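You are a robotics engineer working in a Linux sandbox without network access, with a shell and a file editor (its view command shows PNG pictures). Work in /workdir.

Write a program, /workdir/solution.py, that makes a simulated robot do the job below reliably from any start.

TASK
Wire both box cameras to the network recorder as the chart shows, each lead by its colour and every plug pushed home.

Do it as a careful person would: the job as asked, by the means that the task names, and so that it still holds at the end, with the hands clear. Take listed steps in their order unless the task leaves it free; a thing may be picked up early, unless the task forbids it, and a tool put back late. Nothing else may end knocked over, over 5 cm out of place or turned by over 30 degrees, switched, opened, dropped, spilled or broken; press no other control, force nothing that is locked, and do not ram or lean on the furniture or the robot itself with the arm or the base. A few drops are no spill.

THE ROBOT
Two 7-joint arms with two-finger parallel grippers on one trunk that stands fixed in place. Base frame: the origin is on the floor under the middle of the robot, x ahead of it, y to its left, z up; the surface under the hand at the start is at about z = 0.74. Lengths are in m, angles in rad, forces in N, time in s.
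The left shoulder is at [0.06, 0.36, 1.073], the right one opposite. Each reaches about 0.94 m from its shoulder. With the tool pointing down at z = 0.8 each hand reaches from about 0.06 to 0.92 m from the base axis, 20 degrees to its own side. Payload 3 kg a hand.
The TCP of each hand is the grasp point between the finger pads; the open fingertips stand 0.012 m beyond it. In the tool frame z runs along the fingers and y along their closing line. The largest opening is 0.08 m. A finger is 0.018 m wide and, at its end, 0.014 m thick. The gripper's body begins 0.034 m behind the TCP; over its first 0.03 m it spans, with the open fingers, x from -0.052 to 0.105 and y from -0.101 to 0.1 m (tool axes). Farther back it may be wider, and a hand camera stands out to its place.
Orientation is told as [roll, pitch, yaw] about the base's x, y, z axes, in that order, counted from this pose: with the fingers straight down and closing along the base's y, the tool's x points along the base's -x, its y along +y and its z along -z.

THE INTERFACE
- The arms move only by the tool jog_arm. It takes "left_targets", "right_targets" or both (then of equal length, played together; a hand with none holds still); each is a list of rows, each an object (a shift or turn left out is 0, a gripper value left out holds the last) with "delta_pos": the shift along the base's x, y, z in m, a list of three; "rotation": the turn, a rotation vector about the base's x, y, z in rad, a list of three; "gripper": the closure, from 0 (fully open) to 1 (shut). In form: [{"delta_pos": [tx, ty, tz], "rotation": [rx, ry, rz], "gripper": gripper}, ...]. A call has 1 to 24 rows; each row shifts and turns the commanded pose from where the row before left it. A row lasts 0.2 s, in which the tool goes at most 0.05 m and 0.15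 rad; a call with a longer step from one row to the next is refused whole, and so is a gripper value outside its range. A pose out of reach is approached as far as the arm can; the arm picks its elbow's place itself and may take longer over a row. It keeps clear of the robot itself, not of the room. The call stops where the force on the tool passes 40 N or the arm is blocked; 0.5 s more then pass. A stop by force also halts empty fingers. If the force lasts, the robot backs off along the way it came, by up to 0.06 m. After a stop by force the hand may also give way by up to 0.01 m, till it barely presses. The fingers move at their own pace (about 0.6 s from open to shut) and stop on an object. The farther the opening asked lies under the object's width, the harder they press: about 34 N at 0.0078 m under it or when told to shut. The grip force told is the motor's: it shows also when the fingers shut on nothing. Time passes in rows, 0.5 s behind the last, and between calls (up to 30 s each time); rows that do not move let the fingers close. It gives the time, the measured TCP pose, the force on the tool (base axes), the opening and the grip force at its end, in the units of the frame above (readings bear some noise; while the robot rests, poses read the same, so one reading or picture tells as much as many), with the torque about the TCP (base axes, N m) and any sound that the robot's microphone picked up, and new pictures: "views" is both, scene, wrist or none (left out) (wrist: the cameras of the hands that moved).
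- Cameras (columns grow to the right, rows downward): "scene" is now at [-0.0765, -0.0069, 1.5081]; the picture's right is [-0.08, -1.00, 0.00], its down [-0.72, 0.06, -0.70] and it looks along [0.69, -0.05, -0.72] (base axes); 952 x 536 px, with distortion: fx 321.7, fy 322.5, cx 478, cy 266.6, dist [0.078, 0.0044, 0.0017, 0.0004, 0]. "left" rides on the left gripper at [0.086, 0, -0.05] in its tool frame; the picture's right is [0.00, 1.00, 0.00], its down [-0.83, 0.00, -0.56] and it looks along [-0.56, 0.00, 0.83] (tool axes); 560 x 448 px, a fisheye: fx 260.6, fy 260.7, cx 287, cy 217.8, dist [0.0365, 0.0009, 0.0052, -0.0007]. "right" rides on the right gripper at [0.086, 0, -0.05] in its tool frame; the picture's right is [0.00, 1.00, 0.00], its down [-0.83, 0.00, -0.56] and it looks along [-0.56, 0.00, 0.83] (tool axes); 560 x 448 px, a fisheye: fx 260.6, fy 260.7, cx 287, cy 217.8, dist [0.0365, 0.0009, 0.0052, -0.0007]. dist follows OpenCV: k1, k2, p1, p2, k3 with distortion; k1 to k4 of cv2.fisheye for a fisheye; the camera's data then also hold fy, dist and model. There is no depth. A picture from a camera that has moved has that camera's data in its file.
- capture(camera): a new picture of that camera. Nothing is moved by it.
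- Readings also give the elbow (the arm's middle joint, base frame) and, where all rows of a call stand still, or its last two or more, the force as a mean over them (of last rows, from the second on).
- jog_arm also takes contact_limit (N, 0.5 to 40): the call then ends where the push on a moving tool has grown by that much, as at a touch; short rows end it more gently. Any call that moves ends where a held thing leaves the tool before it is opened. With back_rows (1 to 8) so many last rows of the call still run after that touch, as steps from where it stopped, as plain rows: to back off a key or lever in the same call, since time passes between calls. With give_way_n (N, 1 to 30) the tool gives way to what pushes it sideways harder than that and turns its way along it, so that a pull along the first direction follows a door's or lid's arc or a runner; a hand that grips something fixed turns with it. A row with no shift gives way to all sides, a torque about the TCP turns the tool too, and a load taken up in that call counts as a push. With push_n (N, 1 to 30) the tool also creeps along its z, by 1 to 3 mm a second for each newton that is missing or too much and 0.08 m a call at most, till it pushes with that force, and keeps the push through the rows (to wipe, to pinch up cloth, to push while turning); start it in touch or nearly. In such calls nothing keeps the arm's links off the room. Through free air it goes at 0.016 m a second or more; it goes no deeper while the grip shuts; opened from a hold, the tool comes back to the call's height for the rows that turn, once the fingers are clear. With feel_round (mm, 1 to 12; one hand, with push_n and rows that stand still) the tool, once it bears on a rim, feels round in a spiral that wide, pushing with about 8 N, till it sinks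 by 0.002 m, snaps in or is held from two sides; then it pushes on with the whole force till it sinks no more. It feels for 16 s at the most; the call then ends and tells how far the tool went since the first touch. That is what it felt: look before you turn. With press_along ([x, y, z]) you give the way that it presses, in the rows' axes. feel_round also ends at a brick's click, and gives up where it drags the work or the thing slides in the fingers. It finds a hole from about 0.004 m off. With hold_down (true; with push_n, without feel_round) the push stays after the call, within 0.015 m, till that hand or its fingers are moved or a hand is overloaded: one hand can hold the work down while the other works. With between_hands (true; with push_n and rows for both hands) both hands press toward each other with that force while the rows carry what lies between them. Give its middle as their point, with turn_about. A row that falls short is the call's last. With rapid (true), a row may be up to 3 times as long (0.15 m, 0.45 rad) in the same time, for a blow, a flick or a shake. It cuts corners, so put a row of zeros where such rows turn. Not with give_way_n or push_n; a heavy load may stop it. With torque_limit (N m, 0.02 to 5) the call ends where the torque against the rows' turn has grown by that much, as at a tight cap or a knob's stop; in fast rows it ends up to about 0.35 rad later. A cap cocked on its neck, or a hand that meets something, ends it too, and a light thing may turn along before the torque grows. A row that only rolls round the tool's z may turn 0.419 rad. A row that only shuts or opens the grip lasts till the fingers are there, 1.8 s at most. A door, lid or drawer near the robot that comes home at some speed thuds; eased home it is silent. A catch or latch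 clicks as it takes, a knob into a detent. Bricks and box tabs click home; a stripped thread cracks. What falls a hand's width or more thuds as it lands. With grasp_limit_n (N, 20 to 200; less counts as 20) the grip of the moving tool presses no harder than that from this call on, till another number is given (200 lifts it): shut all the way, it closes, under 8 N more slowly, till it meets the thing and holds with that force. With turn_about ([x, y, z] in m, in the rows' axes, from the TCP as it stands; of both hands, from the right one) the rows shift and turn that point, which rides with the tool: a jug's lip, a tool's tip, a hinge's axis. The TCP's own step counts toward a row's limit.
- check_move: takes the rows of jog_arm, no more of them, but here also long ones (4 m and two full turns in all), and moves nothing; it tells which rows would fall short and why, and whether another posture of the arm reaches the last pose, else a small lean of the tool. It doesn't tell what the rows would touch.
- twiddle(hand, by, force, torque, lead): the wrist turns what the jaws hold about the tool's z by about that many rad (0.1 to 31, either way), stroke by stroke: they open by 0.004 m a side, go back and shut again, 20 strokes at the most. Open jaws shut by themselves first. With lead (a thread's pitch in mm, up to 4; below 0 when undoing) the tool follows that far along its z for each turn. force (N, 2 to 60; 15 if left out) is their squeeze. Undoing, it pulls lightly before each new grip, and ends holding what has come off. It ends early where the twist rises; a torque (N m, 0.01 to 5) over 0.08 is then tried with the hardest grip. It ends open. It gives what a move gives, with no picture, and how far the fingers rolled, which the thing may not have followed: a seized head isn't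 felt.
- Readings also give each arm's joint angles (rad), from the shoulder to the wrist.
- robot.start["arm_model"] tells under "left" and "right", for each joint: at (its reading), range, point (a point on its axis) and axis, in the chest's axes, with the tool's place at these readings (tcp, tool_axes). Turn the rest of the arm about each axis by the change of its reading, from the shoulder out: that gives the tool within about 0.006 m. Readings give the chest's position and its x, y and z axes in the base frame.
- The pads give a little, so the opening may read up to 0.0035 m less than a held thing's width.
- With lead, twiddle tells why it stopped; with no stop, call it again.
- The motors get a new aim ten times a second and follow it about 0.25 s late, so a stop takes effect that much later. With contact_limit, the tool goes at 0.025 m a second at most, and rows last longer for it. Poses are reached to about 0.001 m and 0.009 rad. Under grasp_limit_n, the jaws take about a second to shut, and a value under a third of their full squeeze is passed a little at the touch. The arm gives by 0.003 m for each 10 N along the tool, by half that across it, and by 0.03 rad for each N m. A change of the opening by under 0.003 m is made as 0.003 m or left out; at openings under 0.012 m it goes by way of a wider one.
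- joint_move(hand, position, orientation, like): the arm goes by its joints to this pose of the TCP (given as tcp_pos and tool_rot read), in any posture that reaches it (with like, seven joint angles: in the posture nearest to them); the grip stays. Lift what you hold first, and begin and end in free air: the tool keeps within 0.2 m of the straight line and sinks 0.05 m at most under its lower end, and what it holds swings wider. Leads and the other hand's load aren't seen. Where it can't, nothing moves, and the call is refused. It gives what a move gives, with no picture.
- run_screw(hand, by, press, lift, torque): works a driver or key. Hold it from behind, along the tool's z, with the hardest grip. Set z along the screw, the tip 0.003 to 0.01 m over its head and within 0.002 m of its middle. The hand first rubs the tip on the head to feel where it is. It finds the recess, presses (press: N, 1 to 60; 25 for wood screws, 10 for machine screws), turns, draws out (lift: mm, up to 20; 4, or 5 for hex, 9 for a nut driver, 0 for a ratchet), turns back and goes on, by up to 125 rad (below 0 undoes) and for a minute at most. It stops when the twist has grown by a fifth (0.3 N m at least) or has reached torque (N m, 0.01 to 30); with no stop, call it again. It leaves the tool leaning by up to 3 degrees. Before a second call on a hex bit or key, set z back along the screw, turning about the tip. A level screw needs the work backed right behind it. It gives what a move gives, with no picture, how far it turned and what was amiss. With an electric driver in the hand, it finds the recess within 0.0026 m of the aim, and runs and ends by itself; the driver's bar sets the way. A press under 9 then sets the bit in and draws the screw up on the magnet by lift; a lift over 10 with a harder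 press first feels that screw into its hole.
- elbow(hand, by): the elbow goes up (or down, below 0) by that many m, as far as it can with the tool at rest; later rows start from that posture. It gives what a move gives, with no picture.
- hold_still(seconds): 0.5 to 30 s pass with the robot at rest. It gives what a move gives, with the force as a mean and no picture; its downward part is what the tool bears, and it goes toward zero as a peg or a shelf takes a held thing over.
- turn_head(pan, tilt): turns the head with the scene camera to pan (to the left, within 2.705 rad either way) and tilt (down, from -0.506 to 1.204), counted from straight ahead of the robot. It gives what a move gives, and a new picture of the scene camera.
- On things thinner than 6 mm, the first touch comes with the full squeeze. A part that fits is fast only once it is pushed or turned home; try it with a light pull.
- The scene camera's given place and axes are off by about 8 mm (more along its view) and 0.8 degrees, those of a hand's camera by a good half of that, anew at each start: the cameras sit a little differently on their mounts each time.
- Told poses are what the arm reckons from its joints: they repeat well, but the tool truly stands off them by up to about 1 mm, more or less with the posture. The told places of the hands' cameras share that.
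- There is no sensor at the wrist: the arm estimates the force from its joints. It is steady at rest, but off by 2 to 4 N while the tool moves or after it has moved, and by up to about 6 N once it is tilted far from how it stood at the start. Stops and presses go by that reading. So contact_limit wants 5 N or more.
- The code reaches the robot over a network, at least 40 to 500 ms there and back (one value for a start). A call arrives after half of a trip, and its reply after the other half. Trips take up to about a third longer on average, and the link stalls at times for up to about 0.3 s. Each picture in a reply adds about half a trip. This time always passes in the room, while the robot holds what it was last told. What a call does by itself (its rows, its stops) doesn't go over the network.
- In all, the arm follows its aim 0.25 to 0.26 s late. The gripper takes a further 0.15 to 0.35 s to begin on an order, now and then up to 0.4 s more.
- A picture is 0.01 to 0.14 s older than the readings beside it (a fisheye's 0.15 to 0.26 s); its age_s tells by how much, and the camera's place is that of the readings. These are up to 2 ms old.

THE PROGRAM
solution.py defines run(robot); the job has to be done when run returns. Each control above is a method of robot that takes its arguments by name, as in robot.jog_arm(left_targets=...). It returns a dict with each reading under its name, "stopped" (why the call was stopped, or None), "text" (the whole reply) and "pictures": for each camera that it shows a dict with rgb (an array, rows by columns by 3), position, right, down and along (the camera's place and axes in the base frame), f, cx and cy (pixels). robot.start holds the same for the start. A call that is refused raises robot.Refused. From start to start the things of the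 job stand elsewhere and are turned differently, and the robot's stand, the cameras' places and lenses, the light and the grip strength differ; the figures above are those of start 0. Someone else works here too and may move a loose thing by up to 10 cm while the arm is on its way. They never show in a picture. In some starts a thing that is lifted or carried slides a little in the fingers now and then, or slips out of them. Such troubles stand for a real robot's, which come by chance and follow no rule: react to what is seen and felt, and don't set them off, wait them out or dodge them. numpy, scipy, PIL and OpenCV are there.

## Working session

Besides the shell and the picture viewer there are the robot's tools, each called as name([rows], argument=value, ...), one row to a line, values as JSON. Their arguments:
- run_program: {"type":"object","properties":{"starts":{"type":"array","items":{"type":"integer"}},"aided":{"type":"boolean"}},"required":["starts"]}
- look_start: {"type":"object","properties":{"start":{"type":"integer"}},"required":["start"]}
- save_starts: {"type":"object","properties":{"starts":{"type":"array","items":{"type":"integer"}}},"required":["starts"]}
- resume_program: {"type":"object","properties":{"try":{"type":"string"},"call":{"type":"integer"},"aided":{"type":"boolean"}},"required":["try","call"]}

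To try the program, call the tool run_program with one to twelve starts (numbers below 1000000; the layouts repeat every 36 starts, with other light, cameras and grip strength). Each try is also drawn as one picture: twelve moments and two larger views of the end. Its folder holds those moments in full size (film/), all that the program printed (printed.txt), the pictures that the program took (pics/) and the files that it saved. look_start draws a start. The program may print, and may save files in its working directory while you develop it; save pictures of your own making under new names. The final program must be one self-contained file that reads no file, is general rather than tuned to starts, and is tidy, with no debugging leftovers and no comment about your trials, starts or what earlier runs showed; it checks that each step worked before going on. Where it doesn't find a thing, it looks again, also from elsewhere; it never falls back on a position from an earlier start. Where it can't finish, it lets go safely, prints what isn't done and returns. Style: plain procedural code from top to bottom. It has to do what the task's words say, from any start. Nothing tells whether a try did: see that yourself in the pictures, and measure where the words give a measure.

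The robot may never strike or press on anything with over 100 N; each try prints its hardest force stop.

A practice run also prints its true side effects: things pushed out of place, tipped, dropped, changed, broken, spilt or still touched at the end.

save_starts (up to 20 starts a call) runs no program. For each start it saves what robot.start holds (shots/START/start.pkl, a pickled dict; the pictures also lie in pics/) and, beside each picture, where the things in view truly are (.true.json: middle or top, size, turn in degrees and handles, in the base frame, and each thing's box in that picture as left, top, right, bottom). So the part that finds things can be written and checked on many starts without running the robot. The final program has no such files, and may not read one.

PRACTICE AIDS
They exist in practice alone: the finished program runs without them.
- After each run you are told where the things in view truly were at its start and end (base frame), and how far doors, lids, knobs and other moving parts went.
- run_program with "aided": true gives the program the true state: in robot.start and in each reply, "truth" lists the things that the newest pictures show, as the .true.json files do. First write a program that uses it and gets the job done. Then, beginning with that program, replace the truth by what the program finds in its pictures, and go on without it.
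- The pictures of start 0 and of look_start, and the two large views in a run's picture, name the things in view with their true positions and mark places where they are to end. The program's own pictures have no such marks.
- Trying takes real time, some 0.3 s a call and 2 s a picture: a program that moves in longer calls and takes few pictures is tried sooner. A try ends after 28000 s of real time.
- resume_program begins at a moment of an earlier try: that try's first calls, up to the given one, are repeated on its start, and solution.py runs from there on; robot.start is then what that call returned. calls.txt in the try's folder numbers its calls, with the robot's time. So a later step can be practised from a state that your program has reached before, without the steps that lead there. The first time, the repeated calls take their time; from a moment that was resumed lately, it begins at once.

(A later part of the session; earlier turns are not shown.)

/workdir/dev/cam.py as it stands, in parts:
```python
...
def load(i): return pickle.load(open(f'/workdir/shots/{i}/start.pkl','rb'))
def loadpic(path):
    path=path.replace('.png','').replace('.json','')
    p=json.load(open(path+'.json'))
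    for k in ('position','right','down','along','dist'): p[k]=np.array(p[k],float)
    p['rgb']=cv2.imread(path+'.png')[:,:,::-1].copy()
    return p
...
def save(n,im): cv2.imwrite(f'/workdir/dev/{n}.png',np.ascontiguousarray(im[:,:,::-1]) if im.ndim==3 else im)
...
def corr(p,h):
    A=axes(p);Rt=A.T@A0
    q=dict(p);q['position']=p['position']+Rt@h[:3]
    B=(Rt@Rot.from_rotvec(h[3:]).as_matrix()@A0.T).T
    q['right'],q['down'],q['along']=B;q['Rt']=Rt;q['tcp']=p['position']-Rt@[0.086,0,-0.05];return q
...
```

```bash
cd /workdir/dev; cat > see.py <<'E'
import cv2
import numpy as np
from scipy.spatial.transform import Rotation

BENCH = 0.74
SOCKET_Z = BENCH + 0.040
UP = np.array([0.0, 0.0, 1.0])

# Plugs: half sizes of the body (along, across, up), its edge radius and the length of the nose.
PLUG = {"net": {"half": np.array([0.013, 0.00735, 0.0064]), "radius": 0.0015, "nose": 0.013},
        "power": {"half": np.array([0.013, 0.0064, 0.0064]), "radius": 0.0025, "nose": 0.010}}
KIND = {"blue": "net", "yellow": "net", "red": "power", "green": "power"}

# Devices, as seen from the front: half width, depth, face from/to about the sockets' height,
# shades of face and lettering, and the sockets with their places to the right of the middle.
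DEVICES = {
    "recorder": {"half": 0.155, "depth": 0.11, "low": -0.034, "high": 0.029, "shade": 0.22, "print": 0.55, "label": 0.019,
                 "sockets": {"12V A": -0.125, "CH 1": -0.075, "CH 2": -0.025, "CH 3": 0.025, "CH 4": 0.075, "12V B": 0.125}},
    "white camera": {"half": 0.039, "depth": 0.16, "low": -0.020, "high": 0.035, "shade": 0.85, "print": 0.5, "label": 0.023,
                     "sockets": {"NET": -0.021, "12V": 0.021}},
    "grey camera": {"half": 0.039, "depth": 0.16, "low": -0.020, "high": 0.035, "shade": 0.35, "print": 0.55, "label": 0.023,
                    "sockets": {"12V": -0.021, "NET": 0.021}}}

CAMERA_AT = np.array([0.086, 0.0, -0.05])
CAMERA_AXES = np.array([[0.0, 1.0, 0.0], [-0.8281, 0.0, -0.5605], [-0.5605, 0.0, 0.8281]])


def turn(vector):
    return Rotation.from_rotvec(vector).as_matrix()


def heading(yaw, pitch=0.0):
    """Axes (along, left, up) of a thing that points towards yaw, nose down by pitch."""
    return turn([0.0, 0.0, yaw]) @ turn([0.0, pitch, 0.0])


def make_view(picture, mount=None):
    """A picture with its camera's pose; a hand camera's is corrected by its measured mount."""
    axes = np.array([picture["right"], picture["down"], picture["along"]], float)
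    view = {"rgb": np.asarray(picture["rgb"], np.float32), "eye": np.array(picture["position"], float), "axes": axes,
            "focal": np.array([picture["f"], picture.get("fy", picture["f"])]),
            "centre": np.array([picture["cx"], picture["cy"]]),
            "dist": np.array(picture.get("dist", [0.0] * 5), float), "fisheye": picture.get("model") == "fisheye"}
    if mount is not None:
        tool = Rotation.from_matrix(axes.T @ CAMERA_AXES).as_matrix()
        view["tool"], view["tcp"] = tool, view["eye"] - tool @ CAMERA_AT
        view["eye"] = view["eye"] + tool @ mount[:3]
        view["axes"] = CAMERA_AXES @ (tool @ turn(mount[3:])).T
    return view


def project(view, points):
    """Pixels of points in the base frame; those that the camera can't see fall outside the picture."""
    x, y, z = np.moveaxis((points - view["eye"]) @ view["axes"].T, -1, 0)
    k = view["dist"]
    if view["fisheye"]:
        off_axis = np.hypot(x, y) + 1e-12
        angle = np.arctan2(off_axis, z)
        a2 = angle * angle
        scale = angle * (1 + a2 * (k[0] + a2 * (k[1] + a2 * (k[2] + a2 * k[3])))) / off_axis
        u, v, seen = x * scale, y * scale, angle < 1.08
    else:
        seen = z > 0.05
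        x, y = x / np.maximum(z, 0.05), y / np.maximum(z, 0.05)
        r2 = x * x + y * y
        scale = 1 + r2 * (k[0] + r2 * (k[1] + r2 * k[4]))
        u = x * scale + 2 * k[2] * x * y + k[3] * (r2 + 2 * x * x)
        v = y * scale + 2 * k[3] * x * y + k[2] * (r2 + 2 * y * y)
    return np.where(seen[..., None], np.stack([u, v], -1) * view["focal"] + view["centre"], -99.0).astype(np.float32)


def sample(view, points):
    """The picture's colours at a two-dimensional array of points; black where there are none."""
    return cv2.remap(view["rgb"], project(view, points), None, cv2.INTER_LINEAR)


def plane(middle, right, down, half_width, half_height, step):
    """A grid of points on a plane."""
    across = np.arange(-round(half_width / step), round(half_width / step) + 1) * step
    along = np.arange(-round(half_height / step), round(half_height / step) + 1) * step
    return middle + across[None, :, None] * right + along[:, None, None] * down


def colourness(rgb, colour):
    """Above 0 where the pixels have the lead's colour, and about 1 where they have it in full."""
    logs = np.log(rgb + 8.0)
    red, blue = logs[..., 0] - logs[..., 1], logs[..., 2] - logs[..., 1]
    if colour == "blue":
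        return np.minimum(blue - red - 0.3, 2 * blue - 0.1) / 0.45
    if colour == "red":
        return (red + 0.5 * blue - 0.35) / 0.5
    if colour == "green":
        return np.minimum(-red - 0.15, -blue - 0.15) / 0.35
    return np.minimum(-blue - 0.52 - 0.9 * np.maximum(red, 0.1), 3 * red + 0.3) / 0.45


def fit_edges(view, outline, find_edge, centre, axes, leeway, reaches):
    """Moves a rigid thing till its outline lies on the picture's edges.

    leeway tells how far it may be off, in shifts along and turns about its own axes.
    Gives its pose and the share of the outline that was found."""
    moved = np.zeros(6)
    for reach in reaches:
        points, normals = outline(centre + axes @ moved[:3], axes @ turn(moved[3:]))
        pixel = np.linalg.norm(points.mean(0) - view["eye"]) / view["focal"][0]
        steps = np.arange(-2 * (reach + 4), 2 * (reach + 4) + 1) * 0.5
        offsets, found = find_edge(sample(view, points[:, None] + pixel * steps[None, :, None] * normals[:, None]), steps)
        slopes = np.hstack([normals @ axes, np.cross(points - centre - axes @ moved[:3], normals) @ axes]) / pixel
        change, misses = np.zeros(6), offsets
        for tolerance in (reach, reach / 2, reach / 4 + 0.3, 0.5):
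            weights = found / (1 + (misses / tolerance) ** 2)
            matrix = slopes.T @ (weights[:, None] * slopes) + np.diag(1 / np.square(leeway))
            change = np.linalg.solve(matrix, slopes.T @ (weights * offsets) - moved / np.square(leeway))
            misses = offsets - slopes @ change
        moved += change
    return centre + axes @ moved[:3], axes @ turn(moved[3:]), np.mean(found & (np.abs(misses) < 1.0))


def blend_edge(profiles, steps, strength):
    """Per profile, the place near its strongest step at which the colours of both sides are mixed evenly."""
    index = np.argmax(strength[:, 6:-6], axis=1) + 6
    rows = np.arange(len(profiles))
    around = profiles[rows[:, None], index[:, None] + np.arange(-5, 6)]
    inner, outer = around[:, :2].mean(1), around[:, -2:].mean(1)
    contrast = np.sum((inner - outer) ** 2, -1) + 1e-6
    share = np.clip(np.einsum("nkc,nc->nk", around - outer[:, None], inner - outer) / contrast[:, None], 0, 1)
    return steps[index] + 0.5 * (share.sum(1) - 5.5), inner, outer


def step_strength(values):
    """How much the values fall from just inside each place to just outside it."""
    smooth = cv2.blur(values.astype(np.float32), (5, 1))
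    return np.roll(smooth, 3, axis=1) - np.roll(smooth, -3, axis=1)


def dark_edge(profiles, steps):
    offsets, inner, outer = blend_edge(profiles, steps, step_strength(-np.log(profiles.mean(-1) + 20)))
    return offsets, outer.mean(-1) > 1.4 * inner.mean(-1) + 5


def colour_edge(profiles, steps, colour):
    offsets, inner, outer = blend_edge(profiles, steps, step_strength(np.clip(colourness(profiles, colour), -0.3, 0.6)))
    return offsets, (colourness(inner, colour) > 0) & (colourness(outer, colour) < 0.1)


def pad_outline(width):
    """Points on the edges of both black finger pads, with outward normals, in the tool frame."""
    points, normals = [], []
    for side in (-1, 1):
        inner, outer = width / 2, width / 2 + 0.0083
        for t in np.linspace(0, 1, 8):
            y = side * (inner + 0.0025 + 0.0045 * t)
            points += [[0.009, y, 0.0099], [-0.009, y, -0.005],
                       [0.009, side * outer, -0.003 + 0.011 * t], [-0.006 + 0.012 * t, side * outer, -0.005]]
            edges = [[0, -1, 0], [0, 1, 0], [0, 0, side], [-side, 0, 0]]
            normals += list(np.cross(np.array(points[-4:]) - CAMERA_AT, edges))
    return np.array(points), np.array(normals) / np.linalg.norm(normals, axis=1, keepdims=True)


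def measure_mount(picture, width):
    """How a hand camera sits off its told place (shift and turn in the tool frame), from its view of the pads."""
    view = make_view(picture, np.zeros(6))
    points, normals = pad_outline(width)
    points = points - CAMERA_AT
    steps = np.arange(-0.014, 0.0141, 0.001)
    shifts = np.stack(np.meshgrid(steps, steps, steps[::2]), -1).reshape(-1, 3) @ CAMERA_AXES

    def brightness(out):
        places = view["eye"] + (shifts[:, None] + points + out * normals) @ view["tool"].T
        return np.log(sample(view, places).mean(-1) + 20)

    shift = shifts[np.argmax(np.clip(brightness(0.001) - brightness(-0.001), -0.5, 0.5).mean(1))]
    view["eye"] = view["eye"] - view["tool"] @ shift
    eye, tool, share = fit_edges(view, lambda at, axes: (at + points @ axes.T, normals @ axes.T), dark_edge,
                                 view["eye"], view["tool"], [0.03] * 3 + [0.015] * 3, (4, 2, 2))
    back = tool.T @ view["tool"]
    return np.r_[tool.T @ (view["eye"] - eye), Rotation.from_matrix(back).as_rotvec()], share


def body_outline(kind, eye, centre, axes):
    """Points on the silhouette of a plug's body, with outward normals."""
    radius = PLUG[kind]["radius"]
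    half = PLUG[kind]["half"] - radius
    eye = (eye - centre) @ axes
    points, normals = [], []
    for along, first, second in ((0, 1, 2), (1, 2, 0), (2, 0, 1)):
        for sign1, sign2 in ((-1, -1), (-1, 1), (1, -1), (1, 1)):
            if (sign1 * eye[first] > half[first]) == (sign2 * eye[second] > half[second]):
                continue
            edge = np.zeros((12, 3))
            edge[:, along] = np.linspace(-1, 1, 12) * half[along]
            edge[:, first], edge[:, second] = sign1 * half[first], sign2 * half[second]
            normal = np.cross(edge - eye, np.eye(3)[along])
            normal *= (np.sign(np.sum(normal * edge, 1)) / np.linalg.norm(normal, axis=1))[:, None]
            points.append(edge + radius * normal)
            normals.append(normal)
    return centre + np.vstack(points) @ axes.T, np.vstack(normals) @ axes.T


def fit_plug(view, colour, centre, axes, leeway, reaches=(8, 4, 2, 2)):
    return fit_edges(view, lambda at, turned: body_outline(KIND[colour], view["eye"], at, turned),
                     lambda profiles, steps: colour_edge(profiles, steps, colour), centre, axes, leeway, reaches)
E
cat > t1.py <<'E'
from cam import loadpic,load,glob,pickle,save
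from see import *
np.set_printoptions(precision=2,suppress=True,linewidth=200)
H,X=pickle.load(open('ba0.pkl','rb'))
for h in H:
    print(h,'BA',H[h]*1000)
    fs=sorted(glob.glob(f'../runs/004_start0/pics/*{h}.png'))
    for f,w in zip(fs[:12],[0.0799,0.0799,0.0559,0.0318,0.0159,0]+[0.0797]*6):
        m,s=measure_mount(loadpic(f),w)
        # error at the TCP
        def at(m,p): return CAMERA_AT+m[:3]+turn(m[3:])@(p-CAMERA_AT)
        print(f[-14:],m*1000,round(s,2),'tcp err',(at(m,np.zeros(3))-at(H[h],np.zeros(3)))*1000)
E
python3 t1.py
```

```text
left BA [ 2.45 -1.61 -0.11  8.29 -7.81  2.62]
s/000_left.png [  1.15  -2.51   1.36   5.25 -15.12  -1.07] 0.75 tcp err [-1.66 -0.43  0.84]
s/004_left.png [  1.02  -2.43   1.17   4.43 -12.67   0.24] 0.75 tcp err [-1.67 -0.42  0.86]
s/005_left.png [  0.87  -2.58   1.89   3.94 -18.09  -1.89] 0.75 tcp err [-2.08 -0.36  1.11]
s/007_left.png [ -0.09  -2.5    2.36   1.73 -17.94  -0.29] 0.61 tcp err [-3.03 -0.32  1.59]
s/008_left.png [ 1.88 -1.85 -0.27  1.83 -4.61 -3.42] 0.62 tcp err [-0.41  0.6   0.12]
s/010_left.png [ 2.17 -2.62 -1.2   3.5   1.71 -2.88] 0.75 tcp err [ 0.2  -0.3  -0.26]
s/013_left.png [  1.07  -2.61   1.59   4.26 -16.49  -1.54] 0.75 tcp err [-1.8  -0.44  0.95]
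s/014_left.png [  1.05  -2.56   1.53   4.91 -15.95  -1.5 ] 0.75 tcp err [-1.8  -0.42  0.94]
s/015_left.png [  1.07  -2.51   1.55   4.96 -16.09  -0.97] 0.75 tcp err [-1.78 -0.42  0.94]
s/017_left.png [ 0.08 -2.85 -0.03  2.86  0.48 -3.23] 0.5 tcp err [-1.96 -0.47  0.8 ]
s/018_left.png [  0.5   -4.02   0.77   0.93  -7.84 -13.07] 0.56 tcp err [-1.94 -0.69  0.88]
s/020_left.png [  0.81  -3.04   1.18   3.9  -12.23  -5.5 ] 0.61 tcp err [-1.86 -0.52  0.91]
right BA [ 1.17  0.37  4.65 -6.76 -3.41  5.43]
/000_right.png [-0.63 -0.62  0.   -0.41  1.03  0.02] 0.17 tcp err [-1.58 -0.84 -4.27]
/038_right.png [ -0.52  -1.22   3.11  19.72  -1.1  -14.93] 0.52 tcp err [-1.57 -1.17 -1.34]
/039_right.png [-1.19 -0.59  1.53 -1.67  0.66  0.02] 0.2 tcp err [-2.16 -0.75 -2.77]
/041_right.png [-2.32 -0.42  0.   -0.22  0.44  0.01] 0.16 tcp err [-3.3  -0.65 -4.32]
/042_right.png [-3.79 -0.35 -0.    0.27  0.04  0.01] 0.12 tcp err [-4.78 -0.61 -4.36]
/044_right.png [ 2.07 -0.39 -0.   -0.53  0.22  0.01] 0.22 tcp err [ 1.08 -0.61 -4.34]
/047_right.png [  0.22  -0.21   5.92  -6.71 -13.33   7.06] 0.75 tcp err [-1.44 -0.73  0.41]
/048_right.png [-0.6  -0.6   3.5   0.14  2.12 -0.1 ] 0.33 tcp err [-1.49 -0.84 -0.68]
/049_right.png [  0.24   0.12   5.96  -5.35 -13.54   9.34] 0.75 tcp err [-1.43 -0.67  0.43]
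/051_right.png [-0.5  -0.68  0.98 -1.41 -0.1  -0.01] 0.23 tcp err [-1.5  -0.85 -3.39]
/052_right.png [ -0.57  -0.     1.1  -14.48   1.24  12.31] 0.33 tcp err [-1.5  -0.58 -3.15]
/054_right.png [-0.54 -0.76 -0.3   4.16  1.9  -3.24] 0.23 tcp err [-1.44 -0.93 -4.5 ]
```

```bash
cd /workdir/dev; cat > t2.py <<'E'
from cam import loadpic,load,glob,pickle,save
from see import *
H,X=pickle.load(open('ba0.pkl','rb'))
out=[]
for h,k,w in (('left',1,0.0799),('right',1,0.0799)):
    fs=sorted(glob.glob(f'../runs/004_start0/pics/*{h}.png'))
    v=make_view(loadpic(fs[k]),H[h]);p,n=pad_outline(w)
    im=cv2.resize(v['rgb'],None,fx=8,fy=8,interpolation=cv2.INTER_CUBIC).clip(0,255).astype(np.uint8)
    a=project(v,v['tcp']+p@v['tool'].T);b=project(v,v['tcp']+(p+0.001*n)@v['tool'].T)
    for x,y in zip(a,b):
        x=tuple(((x+0.5)*8).astype(int));y=tuple(((y+0.5)*8).astype(int))
        cv2.circle(im,x,2,(255,0,0),-1);cv2.line(im,x,y,(0,255,0),1)
    out.append(np.hstack([im[280*8:365*8,135*8:225*8],im[280*8:365*8,360*8:450*8]])[::-1,::-1])
save('a',np.vstack(out))
E
python3 t2.py
```

```text
(no output)
```

View /workdir/dev/a.png

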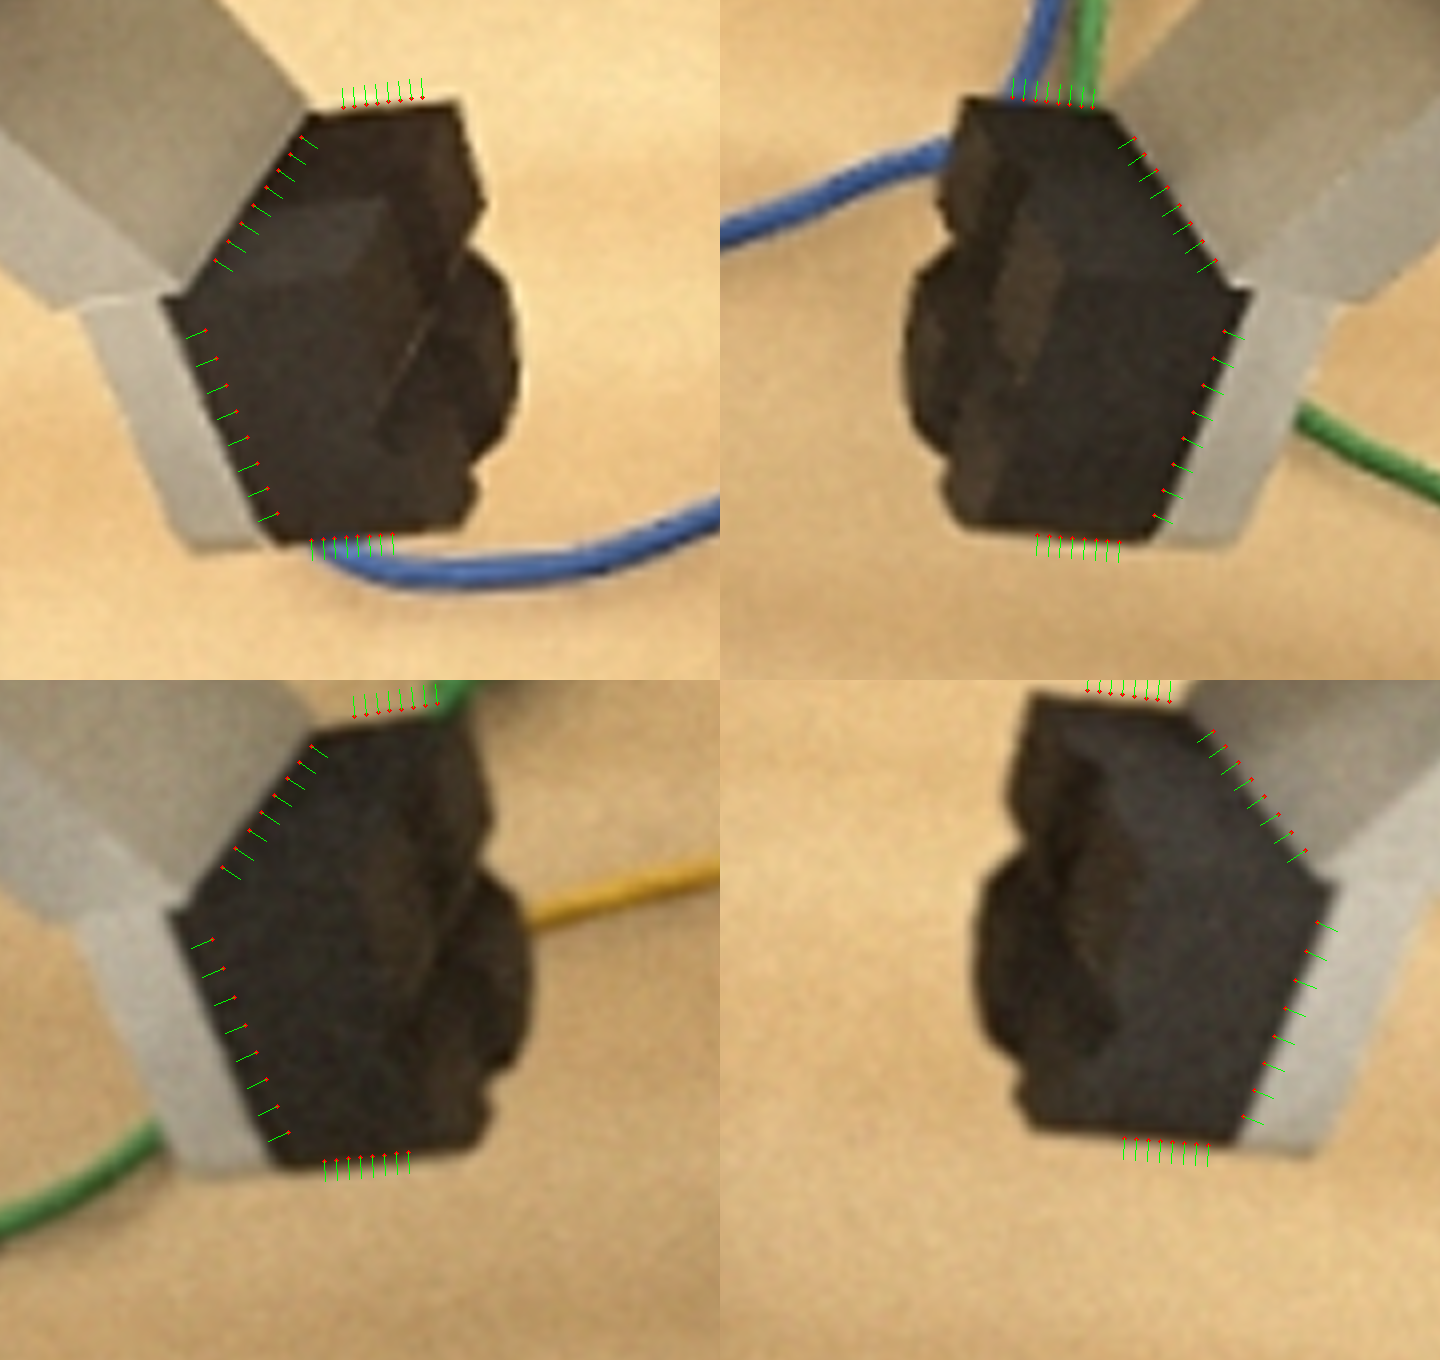

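```bash
cd /workdir/dev; sed -i 's/\[0, 0, side\], \[-side, 0, 0\]\]/[0, 0, side], [side, 0, 0]]/' see.py; cat > t3.py <<'E'
from cam import loadpic,load,glob,pickle,save
from see import *
from scipy.optimize import least_squares
np.set_printoptions(precision=2,suppress=True,linewidth=200)
H,X=pickle.load(open('ba0.pkl','rb'))
def model(w,q):
    pts=[];nr=[]
    for side in (-1,1):
        for t in np.linspace(0,1,8):
            y=side*(w/2+0.0025+0.0045*t)
            pts+=[[0.0087,y,q[0]],[-0.0087,y,q[1]],[0.0087,side*(w/2+q[2]+(q[3]-q[2])*t),-0.003+0.011*t],[-0.006+0.012*t,side*(w/2+q[4]),q[1]]]
            nr+=list(np.cross(np.array(pts[-4:])-CAMERA_AT,[[0,-1,0],[0,1,0],[0,0,side],[side,0,0]]))
    return np.array(pts),np.array(nr)/np.linalg.norm(nr,axis=1,keepdims=True)
q=np.array([0.0099,-0.005,0.0083,0.0083,0.0083]);M={h:H[h].copy() for h in H}
data=[]
for h in H:
    fs=sorted(glob.glob(f'../runs/004_start0/pics/*{h}.png'))
    for f,w in zip(fs[1:6],[0.0799,0.0559,0.0318,0.0159,0]): data.append((h,loadpic(f),w))
for it in range(4):
    obs=[]
    for h,pic,w in data:
        v=make_view(pic,M[h]);p,n=model(w,q);steps=np.arange(-14,15)*0.5;px=0.0004
        P=v['tcp']+p@v['tool'].T;N=n@v['tool'].T
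        o,ok=dark_edge(sample(v,P[:,None]+px*steps[None,:,None]*N[:,None]),steps)
        uv=project(v,P+px*o[:,None]*N).astype(float);n2=project(v,P+0.002*N)-project(v,P);n2/=np.linalg.norm(n2,axis=1,keepdims=True)
        obs.append((uv,n2,ok))
    import cam
    def fun(x):
        r=[]
        for (h,pic,w),(uv,n2,ok) in zip(data,obs):
            c=cam.corr(pic,x[:6] if h=='left' else x[6:12]);p,n=model(w,x[12:])
            r.append(np.sum((cam.project(c,c['tcp']+p@c['Rt'].T)-uv)*n2,1)*ok)
        s=np.array([0.0007]*3+[0.001]*3)
        return np.concatenate(r+[(x[:6]-H['left'])/s*0.3,(x[6:12]-H['right'])/s*0.3])
    r=least_squares(fun,np.r_[M['left'],M['right'],q],loss='cauchy',f_scale=0.4,x_scale=0.001)
    M={'left':r.x[:6],'right':r.x[6:12]};q=r.x[12:]
print(M['left']*1000,H['left']*1000);print(M['right']*1000,H['right']*1000);print(q*1000)
print(np.median(r.fun[:-12].reshape(10,2,8,4),2).reshape(10,8))
E
python3 t3.py
```

```text
[ 1.08 -2.   -0.25  7.39 -7.3   2.81] [ 2.45 -1.61 -0.11  8.29 -7.81  2.62]
[-0.22  0.08  4.31 -7.18 -3.72  9.85] [ 1.17  0.37  4.65 -6.76 -3.41  5.43]
[ 9.11 -5.75  6.81  9.06  7.96]
[[-0.1  -0.12  0.    0.16  0.04 -0.05  0.    0.14]
 [ 0.01 -0.1   0.    0.22  0.02  0.09  0.    0.03]
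 [-0.06 -0.07  0.   -0.08  0.04  0.1   0.   -0.08]
 [-0.13 -0.17  0.   -0.08  0.09  0.06  0.   -0.12]
 [-0.17 -0.15  0.33  3.    0.21 -0.1   0.18  3.01]
 [ 0.26  0.11  0.    0.01 -0.03 -0.17  0.    0.16]
 [-0.03  0.14  0.    0.11 -0.09  0.06  0.   -0.06]
 [ 0.05 -0.26  0.   -0.18  0.05 -0.07  0.   -0.07]
 [ 0.06  0.11  0.   -0.07 -0.12 -0.12  0.   -0.06]
 [ 0.22  0.13  0.37  3.06 -0.11  0.04  0.15  3.22]]
```

```bash
cd /workdir/dev; sed -i 's/zip(fs\[1:6\],\[0.0799,0.0559,0.0318,0.0159,0\])/zip(fs[1:5],[0.0799,0.0559,0.0318,0.0159])/; s/reshape(10,2,8,4),2).reshape(10,8)/reshape(8,2,8,4),2).reshape(8,8)/; s/q=np.array(\[0.0099,-0.005,0.0083,0.0083,0.0083\])/q=np.array([0.0099,-0.005,0.009,0.009,0.0083])/; s/q=r.x\[12:\]$/q=r.x[12:];print(q*1000)/' t3.py; python3 t3.py
```

```text
[16.33  1.28  9.43  9.3   8.13]
[22.7   7.69  9.46  9.35  8.1 ]
[28.05 13.06 -2.69  9.37  8.09]
[ 9.61 -5.37 -3.34  6.49  8.07]
[ 1.48 -1.99 -0.03  7.48 -7.53  3.06] [ 2.45 -1.61 -0.11  8.29 -7.81  2.62]
[ 0.13  0.08  4.55 -7.14 -3.67  9.82] [ 1.17  0.37  4.65 -6.76 -3.41  5.43]
[ 9.61 -5.37 -3.34  6.49  8.07]
[[-0.11 -0.12  0.    0.02  0.05 -0.05  0.    0.03]
 [ 0.02 -0.11  0.    0.14  0.04  0.08  0.   -0.03]
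 [-0.06 -0.07  0.   -0.05  0.06  0.09  0.   -0.03]
 [-0.12 -0.19  0.    0.03  0.1   0.04  0.    0.01]
 [ 0.28  0.14  0.   -0.08 -0.04 -0.14  0.    0.05]
 [-0.01  0.16  0.    0.09 -0.08  0.1   0.   -0.11]
 [ 0.05 -0.24  0.   -0.1   0.04 -0.04  0.   -0.02]
 [ 0.06  0.14  0.    0.12 -0.1  -0.07  0.    0.06]]
```

```bash
cd /workdir/dev; sed -i "s/loss='cauchy',f_scale=0.4,x_scale=0.001/loss='soft_l1',f_scale=0.3,x_scale=0.001,max_nfev=200/" t3.py; python3 t3.py
```

```text
[11.1  -4.05  9.41  9.3   8.21]
[11.04 -4.11  9.39  9.29  8.22]
[11.   -4.15  9.39  9.29  8.22]
[10.97 -4.18  9.39  9.3   8.22]
[ 1.99 -1.93  0.95  7.7  -7.69  3.62] [ 2.45 -1.61 -0.11  8.29 -7.81  2.62]
[ 0.72 -0.09  5.51 -7.82 -3.74  8.4 ] [ 1.17  0.37  4.65 -6.76 -3.41  5.43]
[10.97 -4.18  9.39  9.3   8.22]
[[-0.11 -0.03  0.11 -0.1   0.06 -0.01 -0.02 -0.15]
 [ 0.03 -0.07  0.04  0.12  0.06  0.11  0.16 -0.1 ]
 [-0.03 -0.04 -0.27  0.03  0.1   0.11 -0.2  -0.  ]
 [-0.11 -0.12 -0.08  0.2   0.12  0.07  0.04  0.16]
 [ 0.28  0.2   0.08 -0.25 -0.1  -0.1   0.25 -0.23]
 [-0.02  0.18  0.19 -0.04 -0.13  0.13  0.1  -0.22]
 [ 0.04 -0.19 -0.09 -0.09 -0.    0.   -0.15  0.01]
 [ 0.07  0.18 -0.05  0.2  -0.13 -0.   -0.07  0.25]]
```

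```bash
cd /workdir/dev; python3 - <<'E'
s=open('see.py').read()
a=s.index("        inner, outer = width / 2, width / 2 + 0.0083");b=s.index("            edges = [[0, -1, 0]")
s=s[:a]+'''        for t in np.linspace(0, 1, 8):
            y = side * (width / 2 + 0.0025 + 0.0045 * t)
            points += [[0.0087, y, 0.010], [-0.0087, y, -0.00515],
                       [0.0087, side * (width / 2 + 0.00935), -0.003 + 0.011 * t],
                       [-0.006 + 0.012 * t, side * (width / 2 + 0.0082), -0.00515]]
'''+s[b:]
s=s.replace("import numpy as np\n","import numpy as np\nfrom scipy.optimize import least_squares\n")
s+='''

def socket_kind(label):
    return "power" if "12V" in label else "net"


def hole_shape(kind, right, up):
    if kind == "net":
        return (np.abs(right) < 0.0065) & (np.abs(up) < 0.0045)
    return np.hypot(right, up) < 0.0033


def face_template(name, step):
    """The shades of a device's front, with a margin of bench beside and under it."""
    device = DEVICES[name]
    half_height = round(0.030 / step)
    grid = plane(np.zeros(2), np.array([1.0, 0.0]), np.array([0.0, -1.0]), device["half"] + 0.012, 0.045, step / 3)
    right, up = grid[..., 0], grid[..., 1]
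    shades = np.where((np.abs(right) < device["half"]) & (up > device["low"] - 0.005), device["shade"], 0.65)
    for label, place in device["sockets"].items():
        if name == "recorder":
            shades[(np.abs(right - place) < 0.0115) & (np.abs(up) < 0.0106)] = 0.4
        shades[(np.abs(right - place) < 0.015) & (np.abs(up - device["label"]) < 0.005)] = device["print"]
        shades[hole_shape(socket_kind(label), right - place, up)] = 0.15
    shades = cv2.resize(shades.astype(np.float32), None, fx=1 / 3, fy=1 / 3, interpolation=cv2.INTER_AREA)
    return cv2.GaussianBlur(shades, (0, 0), 0.7)[len(shades) // 2 - half_height:]


def search_face(view, name, around, yaws, depths, half_width, step):
    """The best match of a device's front on upright planes near a place: its score, middle and yaw."""
    template = face_template(name, step)
    above = round(0.030 / step)
    best = (-1.0, None, None)
    for yaw in yaws:
        ahead, left, _ = heading(yaw).T
        grid = plane(around, -left, -UP, half_width + DEVICES[name]["half"] + 0.015, 0.05, step)
        grid = grid[len(grid) // 2 - above - 1:][:len(template) + 2]
        for depth in depths:
            scores = cv2.matchTemplate(sample(view, grid + depth * ahead).mean(-1), template, cv2.TM_CCOEFF_NORMED)
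            _, score, _, (column, _) = cv2.minMaxLoc(scores)
            if score > best[0]:
                best = (score, around + depth * ahead - (column - (scores.shape[1] - 1) / 2) * step * left, yaw)
    return best


def find_hole(view, kind, near, yaw, reach, margin):
    """The middle of a socket's dark hole on the face's plane, within reach of a place, or None."""
    step = 0.0002
    right = -heading(yaw)[:, 1]
    half = np.array([0.0065, 0.0045] if kind == "net" else [0.0033, 0.0033]) + margin
    grid = plane(np.zeros(2), np.array([1.0, 0.0]), np.array([0.0, 1.0]), half[0], half[1], step)
    template = cv2.GaussianBlur(1 - hole_shape(kind, grid[..., 0], grid[..., 1]).astype(np.float32), (0, 0), 2)
    patch = sample(view, plane(near, right, -UP, half[0] + reach, half[1] + reach, step)).mean(-1)
    scores = cv2.matchTemplate(patch, template, cv2.TM_CCOEFF_NORMED)
    _, score, _, peak = cv2.minMaxLoc(scores)
    middle = (np.array(scores.shape[::-1]) - 1) / 2
    if score < 0.75 or np.any(np.abs(peak - middle) > middle - 1):
        return None
    column, row = peak
    fine = [(a - c) / (2 * (a - 2 * b + c) - 1e-9)
            for a, b, c in (scores[row, column - 1:column + 2], scores[row - 1:row + 2, column])]
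    shift = (peak - middle + fine) * step
    return near + shift[0] * right - shift[1] * UP


def socket_place(device, name, label):
    return device["middle"] - DEVICES[name]["sockets"][label] * heading(device["yaw"])[:, 1]


def measure_device(view, name, guess):
    """A device's middle and yaw from a near view of its sockets, or None."""
    score, middle, yaw = search_face(view, name, guess["middle"], guess["yaw"] + np.arange(-3, 4) * 0.025,
                                     np.arange(-0.04, 0.041, 0.002), 0.04, 0.0015)
    device = {"middle": middle, "yaw": yaw}
    for reach in (0.005, 0.002):
        holes = {label: find_hole(view, socket_kind(label), socket_place(device, name, label), device["yaw"], reach, 0.003)
                 for label in DEVICES[name]["sockets"]}
        rays = {label: (hole - view["eye"]) / np.linalg.norm(hole - view["eye"])
                for label, hole in holes.items() if hole is not None}
        if score < 0.45 or len(rays) < min(4, len(holes)):
            return None

        def misses(pose):
            places = [socket_place({"middle": pose[:3], "yaw": pose[3]}, name, label) - view["eye"] for label in rays]
            return np.r_[np.cross(places, list(rays.values())).ravel() / 0.0002,
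                         (pose[2] - SOCKET_Z) / 0.0015, (pose[3] - guess["yaw"]) / 0.03]

        fit = least_squares(misses, np.r_[device["middle"], device["yaw"]], loss="soft_l1", x_scale=0.001)
        device = {"middle": fit.x[:3], "yaw": fit.x[3]}
    return device if np.median(np.abs(fit.fun)) < 2 else None


def find_plugs(view, colour, around, half_depth, half_width):
    """The plugs of a colour that lie on the bench in a field: their middles and yaws."""
    height = BENCH + PLUG[KIND[colour]]["half"][2]
    grid = plane(np.r_[around[:2], height], np.array([0.0, 1.0, 0.0]), np.array([1.0, 0.0, 0.0]), half_width, half_depth, 0.001)
    mask = (colourness(cv2.GaussianBlur(sample(view, grid), (0, 0), 0.8), colour) > 0).astype(np.uint8)
    mask = cv2.morphologyEx(mask, cv2.MORPH_CLOSE, np.ones((3, 3), np.uint8))
    bodies = cv2.morphologyEx(mask, cv2.MORPH_OPEN, cv2.getStructuringElement(cv2.MORPH_ELLIPSE, (9, 9)))
    _, _, stats, middles = cv2.connectedComponentsWithStats(bodies)
    yaws = np.linspace(-np.pi, np.pi, 90, endpoint=False)
    ahead = np.stack([np.cos(yaws), np.sin(yaws), 0 * yaws], -1)[:, None]
    plugs = []
    for area, (column, row) in zip(stats[1:, cv2.CC_STAT_AREA], middles[1:]):
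        if not 150 < area < 1500:
            continue
        centre = grid[0, 0] + [row * 0.001, column * 0.001, 0.0]
        along = np.arange(-0.036, 0.0361, 0.001)
        filled = np.clip(colourness(sample(view, centre + along[None, :, None] * ahead), colour) * 2 + 0.3, 0, 1)
        scores = filled[:, along < -0.016].mean(1) - filled[:, along > 0.022].mean(1)
        scores = np.convolve(np.r_[scores[-1], scores, scores[0]], np.ones(3) / 3, "valid")
        if scores.max() < 0.3:
            continue
        centre, axes, share = fit_plug(view, colour, centre, heading(yaws[np.argmax(scores)]),
                                       [0.01, 0.01, 1e-5, 1e-4, 1e-4, 0.2], (4, 3, 2))
        if share > 0.45:
            plugs.append({"colour": colour, "centre": centre, "yaw": np.arctan2(axes[1, 0], axes[0, 0]), "share": share})
    return plugs
'''
open('see.py','w').write(s)
E
cat > t4.py <<'E'
from cam import loadpic,load,glob,pickle,save,json
from see import *
import time
np.set_printoptions(precision=3,suppress=True,linewidth=200)
for i in range(36):
    d=load(i);t0=time.time();o=[]
    for h in ('left','right'):
        m,s=measure_mount(d['pictures'][h],d[h+'_width'])
        v=make_view(d['pictures'][h],m if s>0.6 else np.zeros(6))
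        sc,mid,yaw=search_face(v,'recorder',np.array([0.75,0,SOCKET_Z]),np.arange(-4,5)*0.06,np.arange(-0.16,0.161,0.005),0.3,0.003)
        o.append('%s %.2f | %.2f %s %.2f'%(h[0],s,sc,mid[:2],yaw))
    v=make_view(d['pictures']['scene'])
    sc,mid,yaw=search_face(v,'recorder',np.array([0.75,0,SOCKET_Z]),np.arange(-4,5)*0.06,np.arange(-0.16,0.161,0.005),0.3,0.003)
    print(i,o,'%.2f'%sc,mid[:2],'%.2f'%yaw,'%.1f'%(time.time()-t0))
E
python3 t4.py
```

```text
0 ['l 1.00 | 0.74 [0.775 0.017] 0.00', 'r 1.00 | 0.74 [0.78  0.005] 0.00'] 0.83 [0.785 0.019] 0.00 13.1
1 ['l 1.00 | 0.84 [ 0.78  -0.088] 0.00', 'r 0.31 | 0.81 [ 0.78  -0.086] 0.00'] 0.84 [ 0.77  -0.088] 0.00 12.9
2 ['l 0.59 | 0.83 [0.765 0.017] 0.00', 'r 0.28 | 0.83 [ 0.77  -0.007] 0.00'] 0.78 [0.815 0.032] 0.00 13.8
3 ['l 0.97 | 0.85 [0.775 0.116] 0.00', 'r 0.86 | 0.71 [0.775 0.106] 0.00'] 0.84 [0.785 0.101] 0.00 12.8
4 ['l 0.48 | 0.78 [0.775 0.013] 0.00', 'r 0.97 | 0.72 [0.775 0.011] 0.00'] 0.83 [0.765 0.019] 0.00 13.4
5 ['l 0.31 | 0.75 [0.775 0.05 ] 0.00', 'r 1.00 | 0.67 [0.78  0.052] 0.00'] 0.84 [0.775 0.071] 0.00 12.8
6 ['l 0.34 | 0.73 [ 0.78  -0.056] 0.00', 'r 0.12 | 0.69 [ 0.78  -0.037] 0.00'] 0.87 [ 0.785 -0.032] 0.00 12.7
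7 ['l 0.16 | 0.80 [0.775 0.011] 0.00', 'r 0.17 | 0.80 [ 0.77  -0.002] 0.00'] 0.85 [0.77  0.011] 0.00 12.6
8 ['l 0.20 | 0.82 [0.775 0.007] 0.00', 'r 1.00 | 0.71 [0.775 0.002] 0.00'] 0.83 [0.775 0.005] 0.00 12.9
9 ['l 0.19 | 0.71 [0.78  0.011] 0.00', 'r 1.00 | 0.88 [0.78  0.007] 0.00'] 0.82 [0.765 0.017] 0.00 12.6
10 ['l 0.27 | 0.86 [ 0.78  -0.041] 0.00', 'r 0.31 | 0.75 [ 0.785 -0.037] 0.00'] 0.83 [ 0.795 -0.046] 0.00 12.8
11 ['l 0.22 | 0.87 [0.775 0.022] 0.00', 'r 1.00 | 0.86 [0.775 0.007] 0.00'] 0.85 [0.775 0.013] 0.00 12.7
12 ['l 0.88 | 0.83 [0.775 0.113] 0.00', 'r 0.83 | 0.77 [0.78  0.106] 0.00'] 0.85 [0.78  0.116] 0.00 12.8
13 ['l 0.91 | 0.85 [0.78  0.011] 0.00', 'r 0.44 | 0.83 [0.775 0.005] 0.00'] 0.72 [0.77  0.019] 0.00 12.8
14 ['l 0.11 | 0.73 [0.78  0.002] 0.00', 'r 0.30 | 0.75 [0.775 0.011] 0.00'] 0.85 [0.76  0.007] 0.00 12.8
15 ['l 0.95 | 0.83 [0.78  0.011] 0.00', 'r 0.17 | 0.79 [0.775 0.002] 0.00'] 0.86 [0.775 0.022] 0.00 12.7
16 ['l 0.97 | 0.87 [0.78  0.007] 0.00', 'r 0.23 | 0.82 [0.77  0.002] 0.00'] 0.84 [0.785 0.005] 0.00 12.6
17 ['l 0.41 | 0.85 [0.775 0.017] 0.00', 'r 0.91 | 0.84 [0.78  0.005] 0.00'] 0.87 [ 0.785 -0.002] 0.00 12.7
18 ['l 0.55 | 0.67 [ 0.78 -0.08] 0.00', 'r 1.00 | 0.83 [ 0.775 -0.091] 0.00'] 0.84 [ 0.77  -0.076] 0.00 13.1
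19 ['l 0.62 | 0.81 [0.785 0.026] 0.00', 'r 0.25 | 0.81 [ 0.775 -0.005] 0.00'] 0.85 [0.8   0.029] 0.00 12.9
20 ['l 0.67 | 0.86 [0.77  0.005] 0.00', 'r 0.97 | 0.78 [0.775 0.007] 0.00'] 0.89 [0.78  0.005] 0.00 13.2
21 ['l 0.98 | 0.73 [ 0.78  -0.041] 0.00', 'r 0.89 | 0.76 [ 0.78  -0.044] 0.00'] 0.82 [ 0.775 -0.046] 0.00 13.1
22 ['l 1.00 | 0.83 [0.78  0.013] 0.00', 'r 0.19 | 0.80 [0.785 0.011] 0.00'] 0.82 [ 0.805 -0.011] 0.00 13.2
23 ['l 1.00 | 0.76 [0.775 0.011] 0.00', 'r 0.88 | 0.85 [0.775 0.002] 0.00'] 0.86 [0.78  0.007] 0.00 13.1
24 ['l 0.86 | 0.84 [0.78  0.019] 0.00', 'r 0.28 | 0.82 [0.765 0.005] 0.00'] 0.85 [0.78  0.002] 0.00 13.6
25 ['l 0.14 | 0.78 [0.775 0.061] 0.00', 'r 0.94 | 0.87 [0.78  0.056] 0.00'] 0.83 [0.79  0.056] 0.00 13.5
26 ['l 0.20 | 0.78 [0.765 0.022] 0.00', 'r 1.00 | 0.81 [0.775 0.005] 0.00'] 0.84 [0.76  0.029] 0.00 13.5
27 ['l 0.27 | 0.76 [ 0.785 -0.073] 0.00', 'r 0.14 | 0.83 [ 0.77  -0.098] 0.00'] 0.86 [ 0.78  -0.065] 0.00 13.4
28 ['l 0.61 | 0.81 [0.765 0.013] 0.00', 'r 1.00 | 0.66 [0.78  0.007] 0.00'] 0.82 [ 0.775 -0.002] 0.00 14.6
29 ['l 0.27 | 0.85 [ 0.78  -0.032] 0.00', 'r 1.00 | 0.75 [ 0.78  -0.052] 0.00'] 0.82 [ 0.78 -0.05] 0.00 13.6
30 ['l 0.25 | 0.81 [0.77  0.017] 0.00', 'r 0.44 | 0.79 [0.78  0.005] 0.00'] 0.83 [0.785 0.007] 0.00 14.9
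31 ['l 0.88 | 0.83 [0.78  0.011] 0.00', 'r 1.00 | 0.77 [0.78  0.005] 0.00'] 0.88 [0.78  0.017] 0.00 13.6
32 ['l 0.17 | 0.87 [0.78  0.013] 0.00', 'r 0.41 | 0.71 [ 0.775 -0.005] 0.00'] 0.85 [0.8   0.007] 0.00 14.3
33 ['l 0.61 | 0.80 [0.789 0.01 ] 0.06', 'r 0.98 | 0.79 [ 0.775 -0.002] 0.00'] 0.86 [0.775 0.029] 0.00 14.2
34 ['l 0.59 | 0.86 [ 0.78  -0.098] 0.00', 'r 0.58 | 0.66 [ 0.775 -0.098] 0.00'] 0.83 [ 0.775 -0.088] 0.00 17.8
35 ['l 0.98 | 0.75 [0.775 0.013] 0.00', 'r 0.97 | 0.70 [0.775 0.007] 0.00'] 0.84 [0.77  0.005] 0.00 14.7
```

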